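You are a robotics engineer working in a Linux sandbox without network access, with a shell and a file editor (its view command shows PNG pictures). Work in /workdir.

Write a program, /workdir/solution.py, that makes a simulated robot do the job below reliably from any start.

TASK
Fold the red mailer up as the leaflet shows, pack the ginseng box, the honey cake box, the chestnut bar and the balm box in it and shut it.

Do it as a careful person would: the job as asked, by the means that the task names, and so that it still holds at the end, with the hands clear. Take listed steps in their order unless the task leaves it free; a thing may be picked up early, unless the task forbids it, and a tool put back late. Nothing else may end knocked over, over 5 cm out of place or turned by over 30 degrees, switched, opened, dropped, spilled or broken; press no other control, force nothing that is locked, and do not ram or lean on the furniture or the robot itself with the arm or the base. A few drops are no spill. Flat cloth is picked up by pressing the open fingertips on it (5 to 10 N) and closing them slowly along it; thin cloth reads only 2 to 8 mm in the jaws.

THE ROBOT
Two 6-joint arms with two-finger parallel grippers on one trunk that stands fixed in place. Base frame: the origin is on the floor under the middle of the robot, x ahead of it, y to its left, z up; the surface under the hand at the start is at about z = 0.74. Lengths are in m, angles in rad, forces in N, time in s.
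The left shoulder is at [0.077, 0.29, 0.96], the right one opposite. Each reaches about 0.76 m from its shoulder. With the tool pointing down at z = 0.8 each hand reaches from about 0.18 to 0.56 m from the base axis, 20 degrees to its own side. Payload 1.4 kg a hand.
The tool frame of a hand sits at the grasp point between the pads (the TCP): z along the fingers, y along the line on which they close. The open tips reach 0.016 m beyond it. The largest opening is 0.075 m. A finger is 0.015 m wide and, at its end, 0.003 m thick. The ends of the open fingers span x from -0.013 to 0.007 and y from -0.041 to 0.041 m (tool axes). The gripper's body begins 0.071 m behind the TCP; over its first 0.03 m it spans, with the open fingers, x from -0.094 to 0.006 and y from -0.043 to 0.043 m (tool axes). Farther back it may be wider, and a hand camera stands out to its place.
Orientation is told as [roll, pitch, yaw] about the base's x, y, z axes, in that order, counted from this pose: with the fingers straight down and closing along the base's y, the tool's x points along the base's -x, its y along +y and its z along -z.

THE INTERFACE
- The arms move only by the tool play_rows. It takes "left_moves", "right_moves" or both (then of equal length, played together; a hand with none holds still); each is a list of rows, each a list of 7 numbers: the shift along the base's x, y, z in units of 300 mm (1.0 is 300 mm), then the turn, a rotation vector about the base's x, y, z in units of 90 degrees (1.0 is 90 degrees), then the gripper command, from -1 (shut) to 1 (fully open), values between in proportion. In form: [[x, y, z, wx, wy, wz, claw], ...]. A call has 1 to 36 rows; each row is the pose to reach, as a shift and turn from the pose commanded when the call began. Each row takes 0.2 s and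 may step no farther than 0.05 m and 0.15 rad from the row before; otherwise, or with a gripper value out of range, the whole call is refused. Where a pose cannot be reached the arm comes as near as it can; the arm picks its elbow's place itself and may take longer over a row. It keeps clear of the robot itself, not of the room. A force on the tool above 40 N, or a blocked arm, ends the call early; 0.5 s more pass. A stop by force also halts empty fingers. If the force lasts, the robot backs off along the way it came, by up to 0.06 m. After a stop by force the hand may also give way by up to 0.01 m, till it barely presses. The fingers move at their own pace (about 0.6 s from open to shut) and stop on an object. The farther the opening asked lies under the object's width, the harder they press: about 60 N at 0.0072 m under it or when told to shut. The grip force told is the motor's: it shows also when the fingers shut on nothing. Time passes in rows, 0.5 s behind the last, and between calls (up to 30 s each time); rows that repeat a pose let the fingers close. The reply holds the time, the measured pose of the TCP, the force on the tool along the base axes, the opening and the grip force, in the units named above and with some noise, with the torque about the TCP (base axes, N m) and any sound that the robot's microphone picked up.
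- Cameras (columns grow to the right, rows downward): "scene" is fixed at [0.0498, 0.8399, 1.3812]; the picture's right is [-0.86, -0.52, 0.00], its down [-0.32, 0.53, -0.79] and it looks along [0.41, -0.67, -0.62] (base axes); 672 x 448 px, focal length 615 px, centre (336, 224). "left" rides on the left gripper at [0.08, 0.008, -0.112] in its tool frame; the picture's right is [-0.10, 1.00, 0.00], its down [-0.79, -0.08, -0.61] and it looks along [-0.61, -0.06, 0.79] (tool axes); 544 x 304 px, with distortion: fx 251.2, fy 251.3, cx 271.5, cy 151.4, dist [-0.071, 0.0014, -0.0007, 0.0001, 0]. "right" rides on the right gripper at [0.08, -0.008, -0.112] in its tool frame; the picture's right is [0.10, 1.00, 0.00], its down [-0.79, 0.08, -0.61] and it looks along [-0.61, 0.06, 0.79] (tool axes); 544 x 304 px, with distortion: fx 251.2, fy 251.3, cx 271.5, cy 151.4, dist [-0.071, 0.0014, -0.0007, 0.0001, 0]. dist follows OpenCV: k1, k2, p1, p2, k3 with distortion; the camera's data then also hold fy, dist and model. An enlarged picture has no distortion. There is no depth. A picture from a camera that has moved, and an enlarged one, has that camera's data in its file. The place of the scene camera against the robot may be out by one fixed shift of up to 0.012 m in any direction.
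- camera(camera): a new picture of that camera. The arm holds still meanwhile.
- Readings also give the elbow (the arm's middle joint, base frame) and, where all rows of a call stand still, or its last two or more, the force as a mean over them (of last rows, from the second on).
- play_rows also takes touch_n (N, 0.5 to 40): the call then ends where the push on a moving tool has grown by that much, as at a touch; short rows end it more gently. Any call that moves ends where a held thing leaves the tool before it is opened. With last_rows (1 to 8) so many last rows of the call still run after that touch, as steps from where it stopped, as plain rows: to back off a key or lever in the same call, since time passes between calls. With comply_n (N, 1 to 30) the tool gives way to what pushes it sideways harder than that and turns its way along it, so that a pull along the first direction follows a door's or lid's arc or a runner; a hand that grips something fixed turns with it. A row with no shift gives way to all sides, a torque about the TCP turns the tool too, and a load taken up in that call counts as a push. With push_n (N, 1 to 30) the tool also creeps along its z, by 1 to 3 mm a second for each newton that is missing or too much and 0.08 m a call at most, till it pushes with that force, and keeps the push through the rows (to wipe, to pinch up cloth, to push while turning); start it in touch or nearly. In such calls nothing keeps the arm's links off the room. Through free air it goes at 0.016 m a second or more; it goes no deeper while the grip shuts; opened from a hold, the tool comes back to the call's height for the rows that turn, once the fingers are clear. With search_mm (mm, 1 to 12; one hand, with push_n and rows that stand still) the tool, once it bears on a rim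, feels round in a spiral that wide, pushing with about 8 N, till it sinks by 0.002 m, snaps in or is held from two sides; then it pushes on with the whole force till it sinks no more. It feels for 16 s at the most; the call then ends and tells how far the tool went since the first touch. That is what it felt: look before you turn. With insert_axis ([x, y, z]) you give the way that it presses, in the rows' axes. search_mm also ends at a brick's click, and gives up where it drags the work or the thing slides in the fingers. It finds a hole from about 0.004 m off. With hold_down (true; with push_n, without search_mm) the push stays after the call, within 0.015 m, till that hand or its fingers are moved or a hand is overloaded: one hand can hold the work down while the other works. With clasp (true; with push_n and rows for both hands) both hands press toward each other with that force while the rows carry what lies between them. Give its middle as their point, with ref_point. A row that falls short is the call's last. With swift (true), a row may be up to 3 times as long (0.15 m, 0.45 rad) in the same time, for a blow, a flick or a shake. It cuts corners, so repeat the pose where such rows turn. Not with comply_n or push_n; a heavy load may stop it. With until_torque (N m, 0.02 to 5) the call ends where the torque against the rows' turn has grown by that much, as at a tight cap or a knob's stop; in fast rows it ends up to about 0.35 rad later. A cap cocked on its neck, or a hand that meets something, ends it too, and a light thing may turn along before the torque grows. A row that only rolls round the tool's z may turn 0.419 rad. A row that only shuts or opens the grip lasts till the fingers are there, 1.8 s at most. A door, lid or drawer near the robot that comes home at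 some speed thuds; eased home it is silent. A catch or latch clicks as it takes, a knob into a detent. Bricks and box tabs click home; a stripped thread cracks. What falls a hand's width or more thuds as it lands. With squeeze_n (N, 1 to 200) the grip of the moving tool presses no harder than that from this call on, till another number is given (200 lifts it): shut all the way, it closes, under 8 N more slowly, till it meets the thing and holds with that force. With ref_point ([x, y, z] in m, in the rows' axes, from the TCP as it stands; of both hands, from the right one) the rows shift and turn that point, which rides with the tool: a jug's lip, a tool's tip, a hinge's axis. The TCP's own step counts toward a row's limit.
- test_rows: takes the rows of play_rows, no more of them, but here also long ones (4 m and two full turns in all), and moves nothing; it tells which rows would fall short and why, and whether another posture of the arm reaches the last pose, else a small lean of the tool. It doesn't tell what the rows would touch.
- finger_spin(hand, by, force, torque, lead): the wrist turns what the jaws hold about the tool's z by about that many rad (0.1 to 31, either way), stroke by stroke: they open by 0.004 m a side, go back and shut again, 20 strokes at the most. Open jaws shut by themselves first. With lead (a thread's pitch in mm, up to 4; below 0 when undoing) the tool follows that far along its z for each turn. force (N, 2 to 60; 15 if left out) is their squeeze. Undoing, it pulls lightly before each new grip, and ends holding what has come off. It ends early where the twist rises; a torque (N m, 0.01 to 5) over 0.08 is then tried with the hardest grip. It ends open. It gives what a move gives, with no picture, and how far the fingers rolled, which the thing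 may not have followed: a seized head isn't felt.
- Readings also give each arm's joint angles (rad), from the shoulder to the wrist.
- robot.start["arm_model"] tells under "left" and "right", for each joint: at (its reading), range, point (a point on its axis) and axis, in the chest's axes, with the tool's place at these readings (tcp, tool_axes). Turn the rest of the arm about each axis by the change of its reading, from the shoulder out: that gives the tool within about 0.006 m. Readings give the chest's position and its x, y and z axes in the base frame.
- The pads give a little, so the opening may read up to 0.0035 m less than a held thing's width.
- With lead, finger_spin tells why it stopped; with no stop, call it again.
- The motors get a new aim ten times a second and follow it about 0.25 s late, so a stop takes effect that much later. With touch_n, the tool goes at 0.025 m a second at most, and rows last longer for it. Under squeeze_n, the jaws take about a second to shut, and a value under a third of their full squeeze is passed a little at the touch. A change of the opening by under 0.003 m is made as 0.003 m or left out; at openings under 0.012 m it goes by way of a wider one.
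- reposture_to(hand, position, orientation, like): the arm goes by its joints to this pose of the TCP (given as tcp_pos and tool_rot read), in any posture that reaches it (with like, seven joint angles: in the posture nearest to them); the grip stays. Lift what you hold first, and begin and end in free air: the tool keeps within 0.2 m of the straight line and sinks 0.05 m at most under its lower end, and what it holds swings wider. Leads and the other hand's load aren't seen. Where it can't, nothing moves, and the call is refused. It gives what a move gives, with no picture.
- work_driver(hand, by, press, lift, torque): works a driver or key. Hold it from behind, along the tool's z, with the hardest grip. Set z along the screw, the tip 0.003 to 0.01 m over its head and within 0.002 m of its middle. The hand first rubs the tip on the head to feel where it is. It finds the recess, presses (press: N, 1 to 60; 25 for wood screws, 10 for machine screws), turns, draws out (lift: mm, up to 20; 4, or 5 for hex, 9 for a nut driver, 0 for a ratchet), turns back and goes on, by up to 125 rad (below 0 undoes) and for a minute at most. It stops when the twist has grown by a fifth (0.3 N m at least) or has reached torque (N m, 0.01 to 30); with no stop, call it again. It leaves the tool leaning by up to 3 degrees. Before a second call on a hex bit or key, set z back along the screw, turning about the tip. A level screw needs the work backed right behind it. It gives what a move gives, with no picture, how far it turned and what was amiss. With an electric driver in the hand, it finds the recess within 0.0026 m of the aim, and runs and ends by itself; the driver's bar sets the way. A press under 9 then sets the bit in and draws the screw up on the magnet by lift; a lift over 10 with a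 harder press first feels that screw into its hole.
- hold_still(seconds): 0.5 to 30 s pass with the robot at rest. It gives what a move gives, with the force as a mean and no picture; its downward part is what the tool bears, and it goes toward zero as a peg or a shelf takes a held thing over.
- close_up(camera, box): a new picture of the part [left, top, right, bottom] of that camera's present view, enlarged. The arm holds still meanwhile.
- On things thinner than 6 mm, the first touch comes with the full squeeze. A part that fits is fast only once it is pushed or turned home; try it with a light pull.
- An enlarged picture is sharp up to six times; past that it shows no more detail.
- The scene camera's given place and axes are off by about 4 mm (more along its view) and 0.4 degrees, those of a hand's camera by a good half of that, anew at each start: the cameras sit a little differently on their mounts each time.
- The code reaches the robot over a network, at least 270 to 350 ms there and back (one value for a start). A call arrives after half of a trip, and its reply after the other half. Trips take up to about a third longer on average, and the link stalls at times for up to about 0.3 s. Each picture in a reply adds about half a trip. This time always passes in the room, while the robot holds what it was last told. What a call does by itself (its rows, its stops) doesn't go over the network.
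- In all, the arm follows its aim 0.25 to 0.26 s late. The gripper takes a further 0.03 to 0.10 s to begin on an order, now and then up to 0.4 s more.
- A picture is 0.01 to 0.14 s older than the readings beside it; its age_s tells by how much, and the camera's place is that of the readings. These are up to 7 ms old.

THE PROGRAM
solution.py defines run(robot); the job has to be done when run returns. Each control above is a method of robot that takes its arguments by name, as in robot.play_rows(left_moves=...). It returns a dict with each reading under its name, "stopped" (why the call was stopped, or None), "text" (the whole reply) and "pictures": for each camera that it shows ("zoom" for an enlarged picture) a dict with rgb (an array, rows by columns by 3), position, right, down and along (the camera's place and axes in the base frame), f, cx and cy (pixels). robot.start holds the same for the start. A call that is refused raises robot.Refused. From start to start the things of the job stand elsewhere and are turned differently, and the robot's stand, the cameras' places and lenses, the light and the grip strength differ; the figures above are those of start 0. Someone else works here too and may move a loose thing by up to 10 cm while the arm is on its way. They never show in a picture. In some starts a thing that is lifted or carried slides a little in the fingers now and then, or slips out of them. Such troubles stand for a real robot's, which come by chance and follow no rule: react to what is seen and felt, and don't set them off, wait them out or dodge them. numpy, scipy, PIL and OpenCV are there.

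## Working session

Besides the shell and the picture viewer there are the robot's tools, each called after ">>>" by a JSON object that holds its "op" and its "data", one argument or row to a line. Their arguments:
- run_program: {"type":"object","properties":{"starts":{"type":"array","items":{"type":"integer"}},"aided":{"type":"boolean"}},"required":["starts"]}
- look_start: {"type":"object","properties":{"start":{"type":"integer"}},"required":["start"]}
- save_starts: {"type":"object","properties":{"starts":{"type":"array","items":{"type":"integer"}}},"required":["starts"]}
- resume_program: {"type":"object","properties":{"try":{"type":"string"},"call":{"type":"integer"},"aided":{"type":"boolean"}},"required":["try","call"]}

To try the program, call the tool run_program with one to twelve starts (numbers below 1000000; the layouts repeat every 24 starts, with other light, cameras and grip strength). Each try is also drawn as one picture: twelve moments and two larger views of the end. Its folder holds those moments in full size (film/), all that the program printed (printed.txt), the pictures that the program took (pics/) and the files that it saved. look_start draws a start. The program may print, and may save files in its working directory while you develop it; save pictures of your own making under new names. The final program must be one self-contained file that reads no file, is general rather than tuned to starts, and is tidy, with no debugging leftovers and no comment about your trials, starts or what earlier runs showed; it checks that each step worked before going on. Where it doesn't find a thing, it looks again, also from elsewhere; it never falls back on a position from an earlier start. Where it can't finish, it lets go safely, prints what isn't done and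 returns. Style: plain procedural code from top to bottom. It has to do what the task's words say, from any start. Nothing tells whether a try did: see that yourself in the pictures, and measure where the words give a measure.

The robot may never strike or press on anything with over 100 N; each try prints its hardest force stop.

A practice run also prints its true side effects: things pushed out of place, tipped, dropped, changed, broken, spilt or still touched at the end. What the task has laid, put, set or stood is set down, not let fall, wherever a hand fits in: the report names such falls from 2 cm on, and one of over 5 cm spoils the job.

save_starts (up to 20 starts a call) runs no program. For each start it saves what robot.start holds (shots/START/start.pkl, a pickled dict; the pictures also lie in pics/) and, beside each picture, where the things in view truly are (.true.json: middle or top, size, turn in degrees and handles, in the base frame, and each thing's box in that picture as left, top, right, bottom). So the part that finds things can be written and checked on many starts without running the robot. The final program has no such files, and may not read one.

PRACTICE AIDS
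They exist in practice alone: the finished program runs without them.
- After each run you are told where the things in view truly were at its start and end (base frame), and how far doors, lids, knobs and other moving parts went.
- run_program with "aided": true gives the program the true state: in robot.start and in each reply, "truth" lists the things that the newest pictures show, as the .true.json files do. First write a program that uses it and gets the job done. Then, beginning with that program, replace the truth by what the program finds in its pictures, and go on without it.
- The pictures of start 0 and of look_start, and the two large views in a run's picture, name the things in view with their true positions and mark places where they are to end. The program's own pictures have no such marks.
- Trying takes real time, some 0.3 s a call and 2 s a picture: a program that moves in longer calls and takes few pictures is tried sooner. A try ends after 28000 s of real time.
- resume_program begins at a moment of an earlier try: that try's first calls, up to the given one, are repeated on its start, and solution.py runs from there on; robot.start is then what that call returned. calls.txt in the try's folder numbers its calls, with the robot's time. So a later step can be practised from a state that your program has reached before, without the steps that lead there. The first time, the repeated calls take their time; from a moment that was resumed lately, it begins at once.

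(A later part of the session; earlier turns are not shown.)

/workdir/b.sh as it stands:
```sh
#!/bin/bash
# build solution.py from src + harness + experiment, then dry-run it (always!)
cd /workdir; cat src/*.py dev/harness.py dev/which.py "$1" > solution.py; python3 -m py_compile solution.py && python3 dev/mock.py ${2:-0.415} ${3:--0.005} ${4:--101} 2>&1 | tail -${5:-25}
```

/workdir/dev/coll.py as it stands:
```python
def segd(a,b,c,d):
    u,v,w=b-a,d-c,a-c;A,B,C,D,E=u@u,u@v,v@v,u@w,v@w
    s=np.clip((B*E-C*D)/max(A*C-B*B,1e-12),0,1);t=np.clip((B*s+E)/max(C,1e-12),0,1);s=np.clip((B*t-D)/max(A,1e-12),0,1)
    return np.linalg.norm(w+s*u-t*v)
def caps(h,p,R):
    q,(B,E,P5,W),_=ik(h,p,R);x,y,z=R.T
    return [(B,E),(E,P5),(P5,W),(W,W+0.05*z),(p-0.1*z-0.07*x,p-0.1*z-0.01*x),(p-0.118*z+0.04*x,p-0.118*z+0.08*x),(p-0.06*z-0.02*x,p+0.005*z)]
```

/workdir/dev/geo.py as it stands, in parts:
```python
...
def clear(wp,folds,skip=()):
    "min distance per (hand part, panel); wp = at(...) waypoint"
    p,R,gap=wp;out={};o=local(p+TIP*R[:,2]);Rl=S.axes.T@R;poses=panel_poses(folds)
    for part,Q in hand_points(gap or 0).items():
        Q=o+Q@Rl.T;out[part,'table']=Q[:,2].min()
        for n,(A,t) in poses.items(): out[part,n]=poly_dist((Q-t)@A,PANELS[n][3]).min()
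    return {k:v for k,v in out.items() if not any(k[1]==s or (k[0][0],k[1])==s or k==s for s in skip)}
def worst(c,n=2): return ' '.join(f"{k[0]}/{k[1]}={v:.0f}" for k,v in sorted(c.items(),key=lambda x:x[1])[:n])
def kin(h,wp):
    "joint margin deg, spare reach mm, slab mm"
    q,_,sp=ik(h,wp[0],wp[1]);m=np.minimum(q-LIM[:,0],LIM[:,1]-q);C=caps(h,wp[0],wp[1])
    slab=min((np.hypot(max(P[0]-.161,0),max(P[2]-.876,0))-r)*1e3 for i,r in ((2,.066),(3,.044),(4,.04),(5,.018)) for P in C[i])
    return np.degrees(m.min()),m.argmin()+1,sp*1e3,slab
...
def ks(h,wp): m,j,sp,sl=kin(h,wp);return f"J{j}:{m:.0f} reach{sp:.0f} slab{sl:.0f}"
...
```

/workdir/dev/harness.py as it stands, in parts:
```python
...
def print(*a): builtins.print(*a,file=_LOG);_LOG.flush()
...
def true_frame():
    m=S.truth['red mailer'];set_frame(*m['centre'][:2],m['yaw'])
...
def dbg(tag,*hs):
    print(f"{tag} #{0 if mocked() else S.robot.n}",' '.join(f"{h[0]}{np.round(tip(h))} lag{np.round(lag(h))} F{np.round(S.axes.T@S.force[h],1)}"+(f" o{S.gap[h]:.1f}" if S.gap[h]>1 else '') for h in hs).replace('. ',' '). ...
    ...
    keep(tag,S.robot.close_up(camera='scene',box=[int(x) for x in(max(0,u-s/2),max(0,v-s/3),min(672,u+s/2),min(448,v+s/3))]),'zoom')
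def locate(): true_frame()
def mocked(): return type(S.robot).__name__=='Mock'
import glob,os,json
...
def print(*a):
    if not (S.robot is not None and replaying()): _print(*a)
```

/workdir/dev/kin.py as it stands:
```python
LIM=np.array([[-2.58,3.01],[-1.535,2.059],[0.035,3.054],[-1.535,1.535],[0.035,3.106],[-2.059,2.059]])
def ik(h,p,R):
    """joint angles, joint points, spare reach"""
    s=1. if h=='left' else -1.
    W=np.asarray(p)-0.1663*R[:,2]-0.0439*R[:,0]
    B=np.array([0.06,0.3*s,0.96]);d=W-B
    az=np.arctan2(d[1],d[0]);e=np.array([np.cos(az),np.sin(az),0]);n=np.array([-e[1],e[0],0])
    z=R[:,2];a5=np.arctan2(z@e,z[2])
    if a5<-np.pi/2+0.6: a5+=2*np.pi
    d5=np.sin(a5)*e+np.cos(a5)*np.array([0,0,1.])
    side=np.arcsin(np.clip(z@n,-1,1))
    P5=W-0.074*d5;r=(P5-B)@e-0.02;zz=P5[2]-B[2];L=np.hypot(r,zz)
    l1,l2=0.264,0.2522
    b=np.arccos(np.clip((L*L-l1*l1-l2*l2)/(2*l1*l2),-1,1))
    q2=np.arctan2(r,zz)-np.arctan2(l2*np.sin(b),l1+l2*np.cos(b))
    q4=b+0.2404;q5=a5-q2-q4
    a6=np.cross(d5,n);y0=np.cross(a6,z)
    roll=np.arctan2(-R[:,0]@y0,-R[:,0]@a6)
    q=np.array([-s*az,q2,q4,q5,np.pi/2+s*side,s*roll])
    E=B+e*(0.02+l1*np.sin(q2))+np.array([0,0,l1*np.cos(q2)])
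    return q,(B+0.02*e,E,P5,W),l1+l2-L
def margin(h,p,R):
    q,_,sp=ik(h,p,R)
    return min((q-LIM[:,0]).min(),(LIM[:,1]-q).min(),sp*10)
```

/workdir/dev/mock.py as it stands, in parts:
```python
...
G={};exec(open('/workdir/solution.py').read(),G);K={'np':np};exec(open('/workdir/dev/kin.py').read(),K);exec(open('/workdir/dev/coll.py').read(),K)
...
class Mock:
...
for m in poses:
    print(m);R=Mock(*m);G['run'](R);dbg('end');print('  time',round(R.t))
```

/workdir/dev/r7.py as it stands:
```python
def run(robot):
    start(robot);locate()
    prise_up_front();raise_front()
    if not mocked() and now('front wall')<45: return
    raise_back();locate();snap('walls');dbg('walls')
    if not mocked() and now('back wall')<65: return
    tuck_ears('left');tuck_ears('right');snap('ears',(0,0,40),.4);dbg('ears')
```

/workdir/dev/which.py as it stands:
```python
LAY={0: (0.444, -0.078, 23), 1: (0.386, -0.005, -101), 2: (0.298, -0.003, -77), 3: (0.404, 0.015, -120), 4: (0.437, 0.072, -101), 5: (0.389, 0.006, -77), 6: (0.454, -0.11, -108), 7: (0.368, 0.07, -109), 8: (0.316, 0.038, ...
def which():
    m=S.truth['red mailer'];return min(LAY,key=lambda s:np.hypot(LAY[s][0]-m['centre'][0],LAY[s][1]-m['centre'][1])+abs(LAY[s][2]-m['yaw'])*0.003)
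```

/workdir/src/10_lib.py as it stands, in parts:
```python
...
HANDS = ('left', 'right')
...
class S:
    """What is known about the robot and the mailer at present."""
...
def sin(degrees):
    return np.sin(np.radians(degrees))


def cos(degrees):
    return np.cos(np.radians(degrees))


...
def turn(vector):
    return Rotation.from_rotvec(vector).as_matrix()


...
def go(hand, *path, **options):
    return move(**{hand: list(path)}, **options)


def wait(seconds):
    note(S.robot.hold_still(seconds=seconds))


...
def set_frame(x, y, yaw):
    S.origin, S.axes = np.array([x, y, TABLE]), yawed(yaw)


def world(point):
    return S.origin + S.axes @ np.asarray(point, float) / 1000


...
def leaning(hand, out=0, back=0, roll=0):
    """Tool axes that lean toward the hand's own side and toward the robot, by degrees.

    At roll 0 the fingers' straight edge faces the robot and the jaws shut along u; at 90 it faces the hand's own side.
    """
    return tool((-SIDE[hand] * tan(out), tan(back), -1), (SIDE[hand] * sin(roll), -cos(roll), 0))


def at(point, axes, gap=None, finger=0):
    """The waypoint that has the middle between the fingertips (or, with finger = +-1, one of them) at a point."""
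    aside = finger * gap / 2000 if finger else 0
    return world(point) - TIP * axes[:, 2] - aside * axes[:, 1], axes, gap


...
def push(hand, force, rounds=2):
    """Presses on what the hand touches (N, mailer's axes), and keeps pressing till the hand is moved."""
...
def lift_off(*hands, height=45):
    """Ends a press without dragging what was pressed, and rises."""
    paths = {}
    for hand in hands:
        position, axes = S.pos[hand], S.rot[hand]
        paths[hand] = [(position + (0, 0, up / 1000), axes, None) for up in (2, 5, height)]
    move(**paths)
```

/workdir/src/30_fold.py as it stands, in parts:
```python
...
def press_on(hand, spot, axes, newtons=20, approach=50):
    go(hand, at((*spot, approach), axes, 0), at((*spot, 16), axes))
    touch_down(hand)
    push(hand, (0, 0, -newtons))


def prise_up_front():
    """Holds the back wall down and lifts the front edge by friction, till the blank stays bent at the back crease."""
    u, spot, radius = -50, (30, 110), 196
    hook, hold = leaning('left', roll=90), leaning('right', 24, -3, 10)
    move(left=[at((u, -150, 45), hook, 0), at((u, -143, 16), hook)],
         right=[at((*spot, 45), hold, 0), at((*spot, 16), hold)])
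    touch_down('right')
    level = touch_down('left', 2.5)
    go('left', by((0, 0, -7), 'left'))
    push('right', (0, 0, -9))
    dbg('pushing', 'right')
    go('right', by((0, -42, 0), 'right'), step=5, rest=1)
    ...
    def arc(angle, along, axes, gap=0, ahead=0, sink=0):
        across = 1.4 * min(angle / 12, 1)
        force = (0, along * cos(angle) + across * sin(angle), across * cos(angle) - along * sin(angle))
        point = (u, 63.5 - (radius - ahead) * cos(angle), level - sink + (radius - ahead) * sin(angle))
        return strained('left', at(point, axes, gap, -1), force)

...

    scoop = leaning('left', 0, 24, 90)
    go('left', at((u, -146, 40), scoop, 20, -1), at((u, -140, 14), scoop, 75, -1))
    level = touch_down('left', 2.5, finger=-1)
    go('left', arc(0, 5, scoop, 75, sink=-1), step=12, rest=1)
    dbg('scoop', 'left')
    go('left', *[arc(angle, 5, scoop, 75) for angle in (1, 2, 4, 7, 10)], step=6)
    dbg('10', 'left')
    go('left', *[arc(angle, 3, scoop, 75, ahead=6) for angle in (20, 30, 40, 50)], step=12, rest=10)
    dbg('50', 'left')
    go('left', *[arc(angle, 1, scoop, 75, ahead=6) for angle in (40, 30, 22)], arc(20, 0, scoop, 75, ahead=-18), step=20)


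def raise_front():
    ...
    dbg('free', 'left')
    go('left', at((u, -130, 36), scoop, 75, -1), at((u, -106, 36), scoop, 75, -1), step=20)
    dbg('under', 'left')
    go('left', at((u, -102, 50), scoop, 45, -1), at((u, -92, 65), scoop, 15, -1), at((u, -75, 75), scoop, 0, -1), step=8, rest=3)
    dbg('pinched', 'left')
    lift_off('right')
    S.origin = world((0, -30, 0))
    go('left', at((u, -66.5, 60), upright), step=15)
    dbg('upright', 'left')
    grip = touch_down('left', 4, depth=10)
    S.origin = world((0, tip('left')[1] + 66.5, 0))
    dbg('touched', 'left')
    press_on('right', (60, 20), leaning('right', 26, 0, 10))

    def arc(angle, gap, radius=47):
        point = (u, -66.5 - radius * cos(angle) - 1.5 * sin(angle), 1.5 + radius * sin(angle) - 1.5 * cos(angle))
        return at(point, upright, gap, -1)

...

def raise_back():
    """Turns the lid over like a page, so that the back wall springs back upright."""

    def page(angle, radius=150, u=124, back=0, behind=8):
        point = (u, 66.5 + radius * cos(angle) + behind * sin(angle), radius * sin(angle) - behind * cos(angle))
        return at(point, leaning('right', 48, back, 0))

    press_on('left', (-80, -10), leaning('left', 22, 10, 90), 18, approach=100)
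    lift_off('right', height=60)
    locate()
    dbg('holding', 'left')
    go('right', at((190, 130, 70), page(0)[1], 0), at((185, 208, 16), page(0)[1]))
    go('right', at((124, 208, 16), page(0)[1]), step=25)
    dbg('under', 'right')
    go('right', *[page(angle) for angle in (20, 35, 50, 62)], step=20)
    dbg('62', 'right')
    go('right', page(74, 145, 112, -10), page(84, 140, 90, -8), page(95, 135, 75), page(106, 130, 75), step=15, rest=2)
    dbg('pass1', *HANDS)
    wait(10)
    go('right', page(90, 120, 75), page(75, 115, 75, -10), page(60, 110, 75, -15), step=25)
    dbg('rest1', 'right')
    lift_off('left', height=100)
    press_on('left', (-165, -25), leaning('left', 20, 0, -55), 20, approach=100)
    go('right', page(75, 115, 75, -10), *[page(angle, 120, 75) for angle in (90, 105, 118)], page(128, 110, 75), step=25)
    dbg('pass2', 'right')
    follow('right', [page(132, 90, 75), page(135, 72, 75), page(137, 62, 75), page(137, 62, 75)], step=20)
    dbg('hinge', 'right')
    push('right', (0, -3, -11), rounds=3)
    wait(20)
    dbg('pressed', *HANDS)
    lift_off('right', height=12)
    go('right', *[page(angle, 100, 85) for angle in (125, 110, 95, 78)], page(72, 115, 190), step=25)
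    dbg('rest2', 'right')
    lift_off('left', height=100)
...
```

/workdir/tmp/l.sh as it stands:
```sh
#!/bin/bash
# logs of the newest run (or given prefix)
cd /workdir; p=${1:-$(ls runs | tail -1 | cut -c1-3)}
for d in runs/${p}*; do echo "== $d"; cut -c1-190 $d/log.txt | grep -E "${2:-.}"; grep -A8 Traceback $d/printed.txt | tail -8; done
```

```bash
cd /workdir && tmp/l.sh 038 | grep -vE '^(down|scoop|10|50|free|under #1|pinched|upright) '
```

```text
== runs/038_start13
pushing #5 r[ 32 110  3] lag[ 5 4 -6] F[-0.2 0.9 5.4]  |M[0. 0. 2.] -96
dragged #6 r[29 85 3] lag[ 7 -13 -6] F[0.7 4.2 6.4]  |M[ -3. -18.   1.] -97
held #8 l[ -50 -132  -1] lag[ 1 0 -6] F[ 0.7 -1.4 15.4] r[32 97 -0] lag[ 25 -14 -19] F[-0.5 1 17 ]  |M[-3. -6.  2.] -97
20 #10 l[ -49 -119  67] lag[ 9 30 -4] F[-0.8 -8  0.8] bw=17 fw=6 |M[-4. -2. 21.] -97 tilt17
under #19 l[-49 -74 52] lag[-1 3 -1] F[-0.2 -0.9 -0.3] o74.9 bw=18 fw=1 low=1 row=1 |M[-5. -2. 23.] -97 tilt19
touched #23 l[-51 -66 38] lag[0 0 0] F[ 0.5 -0.1 1.3] o2.7 bw=18 fw=82 lfe=-2 |M[-10.   2.   2.] -96
opened #27 l[-51 -63 39] lag[ 5 13 1] F[-0 -3.4 -0.2] o12.1 bw=18 fw=81 lfe=-2 |M[-10.   3.   1.] -96
135 #35 l[-49 -2 36] lag[-3 9 -0] F[ 2.1 -1.2 2.7] o55.0 bw=18 fw=130 lfe=-1 |M[-11.   4.   1.] -97
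flat #38 l[-48  2 31] lag[ 4 11 -3] F[-0.4 -2  6.7] o55.0 r[62 22 1] lag[ 16  5 -14] F[ 0.1 -0.3 15.8] bw=18 fw=138 lbe=1 lfe=-7 rfe=-7 |M[-11.   4.   1.] -97
front #40 l[-50 -69 99] lag[-0 2 1] F[ 0.4 -0.5 -0.6] o55.0 bw=18 fw=82 lfe=-1 rfe=-1 |M[-11.   4.   1.] -97
holding #46 l[-72 -20 -5] lag[-16 -29 -11] F[-0.8 -0.4 14.8] bw=18 fw=82 lbe=1 lfe=-1 rfe=-1 |M[0. 0. 1.] -97
under #48 r[126 208 10] lag[-2 -0 6] F[ 1 -2.9 -0.2] bw=18 fw=82 lbe=1 lfe=-1 |M[-0.  1.  1.] -97
62 #49 r[133 147 120] lag[-9 -3 8] F[ 1.8 3.4 -2.7] bw=54 fw=82 lbe=1 lfe=-1 l=6 rlw=16 |M[-1.  3.  2.] -96
pass1 #50 l[-73 -20 -5] lag[-16 -29 -11] F[ 0.3 0.4 13.4] r[ 76 38 122] lag[-1 0 5] F[-0.4 1.6 -0.2] bw=15 fw=82 lbe=1 lfe=-1 rfe=-1 |M[-1.  3.  1.] -96
rest1 #52 r[ 79 129 88] lag[-4 -0 3] F[ 0.2 -2.7 0.3] bw=15 fw=82 lbe=1 lfe=-1 l=-2 rlw=36 |M[-1.  3.  1.] -96
pass2 #58 r[74 5 92] lag[1 0 0] F[-0.3 -0.7 -0.6] fw=82 lbe=1 lfe=-1 lwt=1 rfe=-1 |M[-1.  4.  2.] -96
hinge #62 r[75 27 48] lag[-0 1 -0] F[ 0.4 -0.2 0.9] bw=17 lbe=1 lfe=-1 lwt=1 rfe=-1 |M[-1.  4.  2.] -96
pressed #66 l[-165 -25  1] lag[-20 -7 -14] F[-1 -0 17.6] r[109  4  8] lag[-1 0 0] F[ 0.4 -0.6 0.7] lbe=1 lfe=-1 lwt=1 rfe=-1 |M[-1.  4.  2.] -96
rest2 #68 r[189 109 107] lag[1 0 0] F[-1 -1.7 0.5] lbe=1 lfe=-1 lwt=1 rlw=36 |M[-1.  4.  2.] -96
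walls #71  fw=82 lbe=1 lfe=-1 lwt=1 rfe=-1 |M[ 0.  0. 21.] -96 tilt17
== runs/038_start9
pushing #6 r[ 31 111  0] lag[11 2 -9] F[-1  0.9 6.5]  |M[0. 0. 2.] -101
dragged #7 r[30 93 -1] lag[ 12 -22 -9] F[ 0.2 4.8 10.9]  |M[ -2. -12.   1.] -102
held #9 l[ -52 -132  0] lag[ 1 0 -5] F[ 2.5 -0 16.2] r[ 32 105 -3] lag[ 27 -21 -18] F[-1.2 2.7 17 ]  |M[-2.  1.  2.] -102
20 #11 l[ -53 -116  65] lag[13 30 -1] F[-2.5 -6.9 0.7] bw=17 fw=6 |M[-2.  5. 21.] -102 tilt17
under #20 l[-48 -71 51] lag[-2 -1 1] F[-0.7 -0.9 0.6] o74.9 bw=19 fw=1 low=1 row=1 |M[-3.  5. 23.] -102 tilt19
touched #24 l[-47 -67 25] lag[0 0 0] F[1.1 0.5 0.6] o2.5 bw=18 fw=88 lfe=-1 |M[-3.  1.  2.] -100
opened #29 l[-49 -60 25] lag[ 3 11 2] F[ 0.3 -3.1 -1.2] o12.2 bw=18 fw=89 lfe=-1 |M[-4.  2.  1.] -100
135 #37 l[-50 -3 37] lag[ 6 13 -1] F[ 0.5 -0.6 3.6] o55.4 bw=18 fw=131 lbe=1 lfe=-1 |M[-5.  3.  1.] -101
flat #41 l[-50  1 29] lag[10 20 -4] F[-0.8 -2.5 9 ] o55.4 r[62 23 -3] lag[ 22 -1 -18] F[ 0.2 -0.3 17.6] bw=18 fw=139 lbe=1 lfe=-9 rfe=-9 |M[-5.  3.  1.] -101
front #43 l[-49 -67 99] lag[-1 1 1] F[ 0.2 0.4 -0.6] o55.1 bw=18 fw=83 |M[-5.  3.  1.] -101
holding #48 l[-77 -16  8] lag[ -9 -15 -9] F[ 0 -0.7 16 ] fw=83 lbe=1 |M[0. 0. 1.] -101
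under #50 r[128 208 12] lag[-4 0 4] F[ 1.6 0.4 -0.4] bw=18 fw=83 lbe=1 |M[-0.  1.  1.] -101
62 #51 r[131 147 120] lag[-7 -3 8] F[ 0.2 2.7 -1.2] bw=53 fw=83 low=2 l=6 rlw=14 |M[-1.  2.  5.] -100 tilt2
pass1 #52 l[-77 -16  8] lag[ -8 -15 -9] F[ 0.3 -0.6 15.7] r[ 79 37 122] lag[-4 1 5] F[ 0.8 1.1 -0.1] bw=16 fw=83 |M[-0.  2.  1.] -101
rest1 #54 r[ 78 126 89] lag[-3 2 3] F[ 0.2 -2.6 0.3] bw=16 fw=83 l=-2 rlw=36 |M[-0.  2.  1.] -101
pass2 #59 r[77 7 93] lag[-2 -2 -1] F[0.3 0.5 0.6] fw=83 |M[-0.  2.  2.] -101
hinge #63 r[74 26 48] lag[ 0 0 -0] F[-0.3 0.7 -0.5] bw=16 |M[-0.  2.  2.] -101
pressed #67 l[-165 -24  1] lag[-19 11 -18] F[ 0.4 -0.8 18.3] r[108  6  8] lag[ 1 -2 -0] F[-0.1 -0.8 -0.3]  |M[-0.  2.  2.] -101
rest2 #69 r[191 110 109] lag[-1 -0 -2] F[ 0.6 -0.7 1.2] rlw=36 |M[-0.  2.  2.] -101
walls #72  fw=83 |M[0. 0. 2.] -100
```

```bash
cd /workdir
cat > tmp/t.py <<'E'
exec(open('/workdir/dev/geo.py').read())
def vclear(wp,th,skip):
    o,A=S.origin,S.axes;p=world((0,66.5,1.5));R=A@turn((-np.radians(th),0,0))
    S.axes=R;S.origin=p-R@np.array([0,66.5,1.5])/1e3
    c=clear(wp,{'back':th,'front':4},skip);S.origin,S.axes=o,A
    return c
for fr in ((.405,-.02,-100),):
  set_frame(*fr);res=[]
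  for spot in ((30,108),(45,108)):
    for out in (15,24,32):
      for back in (-16,-8,0):
        for roll in (-75,-60,60,75,90):
            wp=at((*spot,3),leaning('right',out,back,roll),0);m,j,sp,sl=kin('right',wp)
            if m<6 or sp<6: continue
            c=vclear(wp,90,['table','back','lid','right back ear'])
            res.append((min(c.values()),spot,out,back,roll,worst(c,1),ks('right',wp)))
  for r in sorted(res,key=lambda r:-r[0])[:14]: print(r[1:])
E
python3 tmp/t.py
```

```text
((30, 108), 15, -16, -75, 'body/base=21', 'J6:17 reach20 slab321')
((45, 108), 15, -16, -75, 'body/base=21', 'J6:18 reach25 slab318')
((30, 108), 24, -16, 90, 'body/base=20', 'J4:17 reach7 slab326')
((45, 108), 24, -16, 90, 'body/base=20', 'J4:20 reach14 slab324')
((30, 108), 32, -16, 90, 'body/base=18', 'J4:30 reach26 slab320')
((45, 108), 32, -16, 90, 'body/base=18', 'J4:31 reach32 slab317')
((30, 108), 24, -16, -75, 'f+/right wing=16', 'J6:19 reach37 slab313')
((45, 108), 24, -16, -75, 'f+/right wing=15', 'J6:21 reach42 slab310')
((30, 108), 32, -16, 75, 'cam/right outer=12', 'J4:26 reach16 slab303')
((45, 108), 32, -16, 75, 'cam/right inner=12', 'J4:28 reach22 slab301')
((30, 108), 15, -16, -60, 'cam/front=12', 'J4:13 reach8 slab332')
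((45, 108), 15, -16, -60, 'cam/front=12', 'J4:15 reach14 slab330')
((30, 108), 24, -16, -60, 'cam/front=10', 'J4:25 reach24 slab325')
((45, 108), 24, -16, -60, 'cam/front=10', 'J4:26 reach29 slab322')
```

```bash
cd /workdir && python3 - <<'E'
s=open('src/30_fold.py').read()
s=s.replace("""u, spot, radius = -50, (30, 110), 196
    hook, hold = leaning('left', roll=90), leaning('right', 24, -3, 10)""","""u, spot, radius = -50, (30, 114), 196
    hook, hold = leaning('left', roll=90), leaning('right', 24, -12, -70)""")
i=s.index("    go('left', *[arc(angle, 3, scoop, 75, ahead=6)");j=s.index("    dbg('upright'")
s=s[:i]+'''    go('left', *[arc(angle, 3, scoop, 75, ahead=4 + angle / 5) for angle in (20, 30, 40, 50, 60, 70, 78, 85)], step=12)
    dbg('85', *HANDS)
    wait(10)
    go('left', *[arc(angle, 0, scoop, 75, ahead=22) for angle in (72, 60, 48)], step=20)
    dbg('48', 'left')
    go('left', arc(48, 0, scoop, 35, ahead=22), arc(48, 0, scoop, 0, ahead=22), step=8, rest=3)
    dbg('pinched', 'left')
    lift_off('right', height=60)


def raise_front():
    """Stands the pinched front wall up and folds it on, so that it springs back upright."""
    u, upright = -50, leaning('left', 6, 0, 90)
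    S.origin = world((0, -30, 0))
    go('left', at((u, -55, 95), leaning('left', 3, 12, 90)), at((u, -66.5, 60), upright), step=15)
'''+s[j:]
i=s.index("def raise_back");j=s.index("    dbg('pass2'")
s=s[:i]+'''def raise_back():
    """Turns the lid over like a page, so that the back wall springs back upright."""

    def page(angle, radius, u=78, out=50, behind=8):
        point = (u, 66.5 + radius * cos(angle) + behind * sin(angle), radius * sin(angle) - behind * cos(angle))
        return at(point, leaning('right', out, 0, 0))

    press_on('left', (-165, -25), leaning('left', 20, 0, -55), 20, approach=100)
    lift_off('right', height=60)
    locate()
    dbg('holding', 'left')
    go('right', at((200, 90, 110), page(0, 0, out=56)[1], 0), page(15, 130, 200, 56))
    go('right', page(13, 130, out=56), step=25)
    dbg('under', 'right')
    go('right', page(25, 148, out=56), page(40, 160, out=56), page(55, 160, out=56), step=20)
    dbg('55', 'right')
    go('right', page(70, 150, out=54), page(85, 135), step=20)
    dbg('85', 'right')
    go('right', page(100, 125), page(116, 115), page(128, 105), step=20)
'''+s[j:]
s=s.replace("page(132, 90, 75), page(135, 72, 75), page(137, 62, 75), page(137, 62, 75)","page(132, 88), page(135, 72), page(137, 62), page(137, 62)")
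s=s.replace("page(0)[1]","page(0, 0)[1]")
open('src/30_fold.py','w').write(s)
E
./b.sh dev/r7.py;./b.sh dev/r7.py .409 -.024 -96
```

```text
(0.415, -0.005, -101.0)
  55: rreach=5
  time 306
(0.409, -0.024, -96.0)
  scoop: slab=0(l2)
  under: rreach=-30
  55: rreach=-21
  time 306
```

```bash
cd /workdir && python3 - <<'E'
s=open('dev/harness.py').read()
s=s.replace("def locate(): true_frame()","def locate():\n    if S.origin is None or not mocked(): true_frame()")
open('dev/harness.py','w').write(s)
s=open('dev/mock.py').read()
s=s.replace("print(m);R=Mock(*m)","print(m);G['S'].origin=None;R=Mock(*m)")
open('dev/mock.py','w').write(s)
s=open('src/30_fold.py').read()
s=s.replace("    S.origin = world((0, -30, 0))\n","    set_frame(0.378, S.origin[1], -100)\n")
open('src/30_fold.py','w').write(s)
E
./b.sh dev/r7.py;./b.sh dev/r7.py .409 -.024 -96
```

```text
(0.415, -0.005, -101.0)
  time 306
(0.409, -0.024, -96.0)
  scoop: slab=0(l2)
  time 306
```

>>> {"op": "run_program", "data": {
  "starts": [9,13],
  "aided": true
}}

```text
start 9: the program ran to its end; ended at 309 s after 129 calls; force stops 0; side effects: none; picture: runs/039_start9/film.png
truly, at the start (base frame, m): red mailer middle [0.415, -0.005, 0.741], turned -101.0 degrees; ginseng box middle [0.297, 0.29, 0.749], turned 129.0 degrees; red mailer inside top [0.419, -0.006, 0.743], turned -101.0 degrees; honey cake box middle [0.5, 0.316, 0.749], turned 163.0 degrees; chestnut bar middle [0.397, -0.38, 0.748], turned -159.0 degrees; balm box middle [0.519, -0.28, 0.749], turned -86.0 degrees; red mailer left front ear middle [0.345, 0.145, 0.741], turned to -0.0 degrees (shut 90.0, open 0.0); red mailer left wall top middle [0.448, 0.166, 0.741], turned to 0.0 degrees (shut 90.0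, open 0.0); red mailer left outer wall middle [0.441, 0.132, 0.741], turned to 0.0 degrees (shut 90.0, open 0.0); red mailer left inner wall middle [0.454, 0.2, 0.741], turned to 0.0 degrees (shut 90.0, open 0.0); red mailer right front ear middle [0.295, -0.12, 0.741], turned to -0.0 degrees (shut 90.0, open 0.0); red mailer right wall top middle [0.382, -0.177, 0.741], turned to 0.0 degrees (shut 90.0, open 0.0); red mailer right outer wall middle [0.389, -0.143, 0.741], turned to 0.0 degrees (shut 90.0, open 0.0); red mailer right inner wall middle [0.376, -0.211, 0.741], turned to 0.0 degrees (shut 90.0, open 0.0); red mailer front wall middle [0.319, 0.013, 0.741], turned to 0.0 degrees (shut 90.0, open 0.0); red mailer left back ear middle [0.535, 0.109, 0.741], turned to 0.0 degrees (shut 90.0, open 0.0)
truly, at the end (base frame, m): red mailer middle [0.39, -0.013, 0.741], turned -96.0 degrees; ginseng box middle [0.297, 0.29, 0.749], turned 129.0 degrees; red mailer inside top [0.394, -0.013, 0.743], turned -96.0 degrees; honey cake box middle [0.5, 0.316, 0.749], turned 163.0 degrees; chestnut bar middle [0.397, -0.38, 0.748], turned -159.0 degrees; balm box middle [0.519, -0.28, 0.749], turned -86.0 degrees; red mailer left lid wing middle [0.485, 0.074, 0.872], turned to 92.5 degrees (shut 90.0, open 0.0); red mailer left front ear middle [0.353, 0.097, 0.78], turned to 88.5 degrees (shut 90.0, open 0.0); red mailer right wall top middle [0.372, -0.187, 0.742], turned to 0.0 degrees (shut 90.0, open 0.0); red mailer right inner wall middle [0.369, -0.221, 0.742], turned to 0.0 degrees (shut 90.0, open 0.0); red mailer right back ear middle [0.426, -0.124, 0.779], turned to 85.3 degrees (shut 90.0, open 0.0); red mailer right outer wall middle [0.376, -0.152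, 0.742], turned to 0.2 degrees (shut 90.0, open 0.0); red mailer right front ear middle [0.332, -0.111, 0.78], turned to 92.3 degrees (shut 90.0, open 0.0); red mailer right lid wing middle [0.485, -0.144, 0.864], turned to 1.1 degrees (shut 90.0, open 0.0); red mailer left back ear middle [0.478, 0.114, 0.771], turned to 2.0 degrees (shut 90.0, open 0.0); red mailer left outer wall middle [0.404, 0.126, 0.742], turned to 0.0 degrees (shut 90.0, open 0.0)
truly, parts that move: red mailer left front ear turns from 90 (shut) to 0 (open) degrees: -0 at the start, -7.3 to 150.4 on the way, 88.5 at the end; red mailer left wall top turns from 90 (shut) to 0 (open) degrees: 0 at the start, 0 to 2.7 on the way, 1.1 at the end; red mailer left outer wall turns from 90 (shut) to 0 (open) degrees: 0 at the start, -3.5 to 2.1 on the way, 0 at the end; red mailer left inner wall turns from 90 (shut) to 0 (open) degrees: 0 at the start, 0 to 0.9 on the way, 0.7 at the end; red mailer right front ear turns from 90 (shut) to 0 (open) degrees: -0 at the start, -7.3 to 154.5 on the way, 92.3 at the end; red mailer right wall top turns from 90 (shut) to 0 (open) degrees: 0 at the start, 0 to 0.1 on the way, 0 at the end; red mailer right outer wall turns from 90 (shut) to 0 (open) degrees: 0 at the start, 0 to 1.4 on the way, 0.2 at the end; red mailer right inner wall turns from 90 (shut) to 0 (open) degrees: 0 at the start, 0 to 0.1 on the way, 0 at the end

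start 13: the program ran to its end; ended at 308 s after 127 calls; force stops 0; side effects: none; picture: runs/039_start13/film.png
truly, at the start (base frame, m): red mailer middle [0.409, -0.024, 0.741], turned -96.0 degrees; ginseng box middle [0.357, 0.38, 0.749], turned 17.0 degrees; red mailer inside top [0.412, -0.024, 0.743], turned -96.0 degrees; honey cake box middle [0.482, 0.359, 0.749], turned -44.0 degrees; chestnut bar middle [0.397, -0.418, 0.748], turned -82.0 degrees; balm box middle [0.484, -0.366, 0.749], turned -136.0 degrees; red mailer left front ear middle [0.326, 0.12, 0.741], turned to -0.0 degrees (shut 90.0, open 0.0); red mailer left outer wall middle [0.423, 0.115, 0.741], turned to 0.0 degrees (shut 90.0, open 0.0); red mailer front wall middle [0.311, -0.014, 0.741], turned to 0.0 degrees (shut 90.0, open 0.0); red mailer left wall top middle [0.426, 0.15, 0.741], turned to 0.0 degrees (shut 90.0, open 0.0); red mailer right front ear middle [0.299, -0.148, 0.741], turned to -0.0 degrees (shut 90.0, open 0.0); red mailer left inner wall middle [0.43, 0.184, 0.741], turned to 0.0 degrees (shut 90.0, open 0.0); red mailer right outer wall middle [0.394, -0.163, 0.741], turned to 0.0 degrees (shut 90.0, open 0.0); red mailer right wall top middle [0.391, -0.198, 0.741], turned to 0.0 degrees (shut 90.0, open 0.0); red mailer right inner wall middle [0.387, -0.232, 0.741], turned to 0.0 degrees (shut 90.0, open 0.0); red mailer left back ear middle [0.518, 0.1, 0.741], turned to 0.0 degrees (shut 90.0, open 0.0)
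truly, at the end (base frame, m): red mailer middle [0.41, 0.018, 0.741], turned -99.0 degrees; ginseng box middle [0.357, 0.38, 0.749], turned 17.0 degrees; red mailer inside top [0.414, 0.017, 0.743], turned -99.0 degrees; honey cake box middle [0.482, 0.359, 0.749], turned -44.0 degrees; chestnut bar middle [0.397, -0.418, 0.748], turned -82.0 degrees; balm box middle [0.484, -0.366, 0.749], turned -136.0 degrees; red mailer left lid wing middle [0.496, 0.117, 0.872], turned to 53.4 degrees (shut 90.0, open 0.0); red mailer right inner wall middle [0.377, -0.189, 0.742], turned to 0.1 degrees (shut 90.0, open 0.0); red mailer left front ear middle [0.377, 0.128, 0.781], turned to 93.2 degrees (shut 90.0, open 0.0); red mailer lid middle [0.496, 0.004, 0.868], turned to -0.1 degrees (shut 90.0, open 0.0); red mailer right wall top middle [0.383, -0.155, 0.742], turned to 1.2 degrees (shut 90.0, open 0.0); red mailer right back ear middle [0.449, -0.123, 0.773], turned to 22.1 degrees (shut 90.0, open 0.0); red mailer right lid wing middle [0.458, -0.094, 0.873], turned to 75.9 degrees (shut 90.0, open 0.0); red mailer right outer wall middle [0.388, -0.121, 0.741], turned to -0.0 degrees (shut 90.0, open 0.0); red mailer front wall middle [0.333, 0.03, 0.77], turned to 67.5 degrees (shut 90.0, open 0.0); red mailer back wall middle [0.481, 0.006, 0.773], turned to 80.9 degrees (shut 90.0, open 0.0)
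truly, parts that move: red mailer left front ear turns from 90 (shut) to 0 (open) degrees: -0 at the start, -1.6 to 156.2 on the way, 93.2 at the end; red mailer left outer wall turns from 90 (shut) to 0 (open) degrees: 0 at the start, -1.7 to 2 on the way, 0.6 at the end; red mailer front wall turns from 90 (shut) to 0 (open) degrees: 0 at the start, 0 to 133.5 on the way, 67.5 at the end; red mailer left wall top turns from 90 (shut) to 0 (open) degrees: 0 at the start, 0 to 1.3 on the way, 1.2 at the end; red mailer right front ear turns from 90 (shut) to 0 (open) degrees: -0 at the start, -0.2 to 154.1 on the way, 91.3 at the end; red mailer left inner wall turns from 90 (shut) to 0 (open) degrees: 0 at the start, 0 to 0.8 on the way, 0.7 at the end; red mailer right outer wall turns from 90 (shut) to 0 (open) degrees: 0 at the start, -2.9 to 1 on the way, -0 at the end; red mailer right wall top turns from 90 (shut) to 0 (open) degrees: 0 at the start, 0 to 2.3 on the way, 1.2 at the end
```

```bash
cd /workdir && tmp/l.sh 039 | grep -vE '^(pushing|dragged|down|scoop|10) '
```

```text
== runs/039_start13
held #8 l[ -50 -133  -1] lag[ 1 0 -6] F[ 1.8 -2.5 15.5] r[ 33 100 -2] lag[ 35 -14 -29] F[-1.7 1.7 18.2]  |M[-2. -6.  2.] -97
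20 #10 l[ -49 -119  66] lag[10 30 -3] F[-1.2 -8.2 1.9] bw=17 fw=6 |M[-2. -3. 21.] -97 tilt17
85 #17 l[-47 79 186] lag[-1 6 2] F[ 0.3 -2.6 -0.3] o74.9 r[ 35 100 -3] lag[ 33 -14 -27] F[-2.3 2.2 18.3] bw=82 fw=4 |M[-2. 51. 67.] -97 tilt82
48 #19 l[-46 -17 144] lag[-3 2 2] F[1.2 0.2 0.1] o74.9 bw=49 fw=2 |M[-3. 17. 52.] -97 tilt49
pinched #20 l[-46 -43 131] lag[-3 -6 -1] F[0.8 4.4 0 ] o2.7 bw=48 fw=10 |M[-1. 15. 52.] -96 tilt49
upright #22 l[-54 -59 61] lag[ 4 -7 -1] F[0.1 0.7 1 ] o2.7 bw=37 fw=77 lfe=-1 low=2 |M[-10.  12.  18.] -97 tilt7
touched #23 l[-56 -66 49] lag[0 0 0] F[-0.7 0.5 0.8] o2.7 bw=32 fw=80 lfe=-2 low=2 |M[-13.   5.   8.] -97 tilt3
opened #28 l[-53 -63 50] lag[ 6 14 0] F[-2.4 -3.8 1.6] o12.9 bw=34 fw=75 lfe=-1 |M[-16.  11.   1.] -100
135 #36 l[-52 -5 37] lag[ 2 19 -2] F[-0.3 -2.5 5.3] o55.4 bw=34 fw=114 lfe=-1 |M[-16.  15.   1.] -102
flat #40 l[-50  2 25] lag[ 4 16 -2] F[-1.7 -2.7 4.1] o55.4 r[66 26 1] lag[ 16  2 -13] F[-0.6 -0.5 13.1] bw=34 fw=134 lfe=-1 |M[-16.  15.   1.] -102
front #42 l[-49 -68 99] lag[-1 2 1] F[ 0.7 0.1 -0.7] o55.4 bw=34 fw=79 lfe=-1 |M[-16.  16.   1.] -102
holding #47 l[-146 -47  1] lag[-19  7 -17] F[-2.2 -3.5 21.5] bw=34 fw=79 lfe=-1 |M[0. 0. 2.] -102
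under #49 r[ 86 203 23] lag[-8 -8 -2] F[5.7 2.7 2.1] bw=35 fw=79 lfe=-1 rlw=2 |M[-2.  6.  2.] -99 tilt1
55 #50 r[ 80 166 123] lag[-2 -1 3] F[-0.2 3.7 -0.4] fw=79 lfe=-1 low=2 lwt=1 l=3 rlw=3 |M[-4.  7.  5.] -99 tilt2
85 #51 r[ 80 89 131] lag[-2 -3 3] F[1.1 3 0.6] bw=86 lfe=-1 lwt=1 l=6 rlw=3 |M[-3.  8.  2.] -99
pass2 #52 r[78 14 90] lag[-0 -5 -3] F[0.5 1.4 1.4] lfe=-1 lwt=1 l=6 rlw=1 |M[-3.  8.  2.] -99
hinge #56 r[77 28 57] lag[ 6 -6 -9] F[-1.3 2.4 3.7] lbe=-2 lfe=-1 llw=-11 lwt=1 rbe=-2 rlw=1 |M[-3.  8.  2.] -99
pressed #59 l[-147 -46  1] lag[-19  7 -17] F[-1.8 -2.9 21.2] r[81 29 49] lag[ 10 -10 -14] F[1 2.7 7.6] lbe=-7 lfe=-1 llw=-14 lwt=1 rbe=-7 rlw=1 |M[-3.  8.  1.] -99
rest2 #61 r[195 111 103] lag[-5 -2 4] F[-0.5 -1.4 0.8] fw=79 lbe=-1 lfe=-1 lwt=1 rbe=-1 rlw=2 |M[-2.  5.  2.] -100
walls #64  lbe=-1 lfe=-1 llw=-1 lwt=1 rlw=2 |M[0. 0. 1.] -100
front ear #78 l[-70 -52 38] lag[ 2 -3 -0] F[-0.4 1.1 -1.5] bw=79 fw=67 lfe=156 rbe=-1 |M[1. 2. 1.] -101
rest #81 l[-132 -41  93] lag[ 1 2 -0] F[ 0.1 0.1 -0.7] bw=79 fw=67 lfe=94 rbe=-1 |M[1. 2. 1.] -101
behind #82 l[-138  93  40] lag[ 1 -2 -2] F[-2.4 1.7 1.5] bw=82 fw=67 lbe=9 llw=-1 rbe=-1 |M[1. 2. 1.] -101
back ear #91 l[-68 54 39] lag[-1 -1 -1] F[ 0.5 -0.7 0.6] bw=79 fw=67 lbe=3 lfe=93 llw=54 l=1 rbe=-1 |M[ 2. -4.  1.] -97
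rest #94 l[-171  15  88] lag[ 1 -1 0] F[ 0.2 -0.2 -0.1] bw=79 fw=67 lbe=3 llw=54 lwt=1 rbe=-1 |M[ 2. -4.  1.] -97
front ear #109 r[ 70 -52 38] lag[-0 -1 -0] F[-1.1 0.7 0.1] bw=79 fw=68 lbe=3 lfe=93 lwt=1 rbe=-1 rfe=154 |M[0. 0. 1.] -97
rest #112 r[132 -39 93] lag[-0 -0 -0] F[ 0.2 0.3 -1.4] bw=79 fw=68 lbe=3 lfe=93 lwt=1 rfe=92 rlw=1 |M[0. 0. 1.] -97
behind #113 r[138 94 36] lag[-1 -3 2] F[1.3 0.2 0.7] bw=79 fw=68 lbe=3 lfe=93 rbe=2 rlw=1 |M[0. 0. 1.] -97
back ear #122 r[94 65 54] lag[-63 -35 -16] F[20.9 -1.1 17.2] bw=84 fw=68 lbe=3 lfe=93 rbe=18 rfe=91 rlw=111 rwt=1 |M[-29.  -1.   1.] -99
rest #125 r[169 15 88] lag[ 1 -1 -0] F[ 0.4 -0.3 -0.4] bw=81 fw=68 lbe=3 lfe=93 rbe=22 rlw=76 rwt=1 |M[-30.  -1.   1.] -99
ears #127  bw=81 fw=68 lfe=93 llw=53 rbe=22 rlw=76 rwt=1 |M[-30.  -1.   1.] -99
== runs/039_start9
held #9 l[ -51 -132  0] lag[ 1 0 -5] F[ 1.7 -0.4 16.1] r[ 32 107 -3] lag[ 34 -19 -29] F[-2.3 2.2 17.5]  |M[-1. -1.  2.] -102
20 #11 l[ -54 -117  65] lag[14 31 -1] F[-2.5 -8.1 0.2] bw=17 fw=6 |M[-2.  3. 21.] -102 tilt17
85 #18 l[-48 79 192] lag[-0 6 2] F[-0.1 -3.6 0.5] o74.9 r[ 32 104 -5] lag[ 34 -16 -27] F[-1.3 1.7 19.1] bw=81 fw=4 |M[-1. 56. 67.] -102 tilt81
48 #20 l[-48 -16 151] lag[-1 2 1] F[1.2 0.7 0.1] o74.9 bw=49 fw=2 |M[-2. 23. 52.] -102 tilt49
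pinched #21 l[-46 -40 141] lag[-3 -8 -4] F[1.1 2.8 1.3] o2.5 bw=48 fw=15 |M[-1. 21. 52.] -102 tilt48
upright #23 l[-53 -57 61] lag[ 3 -10 -1] F[-0.7 -0.9 1.2] o2.5 bw=35 fw=82 lfe=-2 low=2 lwt=1 |M[-6. 12. 19.] -100 tilt7
touched #24 l[-54 -67 48] lag[0 0 0] F[ 1.2 -0.9 0.8] o2.5 bw=30 fw=86 lfe=-2 low=2 lwt=1 rlw=-1 |M[-9.  1.  9.] -100 tilt3
opened #29 l[-52 -61 48] lag[ 6 12 2] F[-1 -3.3 -0.8] o12.6 bw=32 fw=83 lfe=-1 lwt=1 |M[-11.   6.   1.] -102
135 #37 l[-48 -4 37] lag[-2 13 -1] F[ 0.6 -1  3.3] o55.1 bw=32 fw=126 lfe=-1 lwt=1 |M[-11.   6.   1.] -102
flat #41 l[-48  3 29] lag[ 3 17 -3] F[ 1.1 -1.4 8.5] o55.1 r[66 24 -2] lag[ 18  4 -12] F[-0.2 -1.9 14.4] bw=32 fw=138 lfe=-7 lwt=1 rfe=-7 |M[-11.   6.   1.] -102
front #43 l[-48 -68 99] lag[-2 1 1] F[ 0.1 -0.5 -0.2] o55.1 bw=32 fw=82 rlw=-1 |M[-11.   7.   1.] -102
holding #48 l[-154 -39  2] lag[-18  9 -17] F[-0.8 -2.1 18.7] bw=32 fw=82 lwt=1 |M[0. 0. 2.] -102
under #50 r[ 86 205 24] lag[ -8 -10 -2] F[5.5 1.9 2.8] bw=36 lwt=1 rlw=4 |M[-3.  4.  2.] -100
55 #51 r[ 82 168 122] lag[-4 -3 5] F[ 0.3 1.5 -0.3] fw=82 low=1 lwt=1 l=3 rlw=2 |M[-3.  6.  4.] -100 tilt1
85 #52 r[ 79 90 131] lag[-1 -3 3] F[0.4 2.1 0.8] bw=85 lwt=1 l=7 rlw=3 |M[-3.  6.  2.] -100
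pass2 #53 r[78 13 89] lag[-0 -5 -1] F[0.2 1 1.8] lwt=1 l=6 rlw=1 |M[-3.  6.  2.] -100
hinge #57 r[78 27 53] lag[ 2 -2 -5] F[-0.5 -0.3 2.4] lbe=-2 lwt=1 rbe=-2 rlw=1 |M[-3.  6.  2.] -100
pressed #61 l[-154 -39  2] lag[-18  9 -17] F[-0.2 -1 18.8] r[86 24 37] lag[ 10 -7 -14] F[-2.2 1  5.4] lbe=-21 lwt=1 rbe=-21 rlw=1 |M[-3.  5.  1.] -100
rest2 #63 r[192 109 106] lag[-2 0 1] F[-0.9 -0.5 0.6] fw=82 lbe=-9 lwt=1 rbe=-9 rlw=1 |M[-2.  3.  2.] -101
walls #66  lbe=-9 lwt=1 rlw=1 |M[0. 0. 1.] -101
front ear #80 l[-69 -52 37] lag[ 1 -4 1] F[-0.3 0.6 -0.9] bw=85 fw=69 lbe=-9 lfe=150 lwt=1 rbe=-9 |M[-0.  1.  1.] -101
rest #83 l[-132 -39  90] lag[ 0 -0 3] F[-0.7 0.4 -1.3] bw=85 fw=70 lfe=89 lwt=1 rbe=-9 |M[-0.  1.  1.] -101
behind #84 l[-139  91  40] lag[ 2 0 -2] F[0.1 2 0.2] bw=85 fw=70 lbe=-5 lwt=1 rbe=-9 |M[-0.  1.  1.] -101
back ear #93 l[-73 62 64] lag[ 31 -44 -26] F[-11.3  6.3  6.6] bw=108 fw=70 lbe=15 lfe=89 llw=156 low=-4 lwt=3 rbe=-9 row=1 |M[24.  3.  3.] -102 tilt1
rest #96 l[-168  17  88] lag[-2 -2 0] F[ 0.7 -1.1 -0.8] bw=86 fw=70 lbe=2 llw=93 lwt=1 rbe=-9 |M[21. -3.  1.] -98
front ear #111 r[ 69 -53 37] lag[-1 -2 1] F[ 0.7 0.7 -0.7] bw=83 fw=72 lbe=2 lfe=90 llw=93 lwt=1 rfe=154 |M[-0.  1.  1.] -96
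rest #114 r[132 -40 92] lag[-0 1 1] F[-0.2 0.4 -0.5] bw=83 fw=72 lbe=2 lfe=90 lwt=1 rfe=92 |M[-0.  1.  1.] -96
behind #115 r[136 92 39] lag[ 1 -1 -1] F[ 0.5 -0.6 0.6] bw=83 lbe=2 lfe=90 lwt=1 rbe=-4 rlw=1 |M[-0.  1.  1.] -96
back ear #124 r[70 53 37] lag[-2 0 1] F[-0.3 -0.8 1.1] bw=72 lbe=2 lfe=90 lwt=1 rbe=144 rfe=92 rlw=1 |M[-0.  1.  1.] -96
rest #127 r[170 15 88] lag[ 0 -1 -0] F[-1.2 0.3 -0.4] bw=72 lbe=2 lfe=90 lwt=1 rbe=85 rfe=92 |M[-0.  1.  1.] -96
ears #129  lbe=2 lfe=88 llw=92 rbe=85 rfe=92 rlw=1 |M[0. 0. 1.] -96
```

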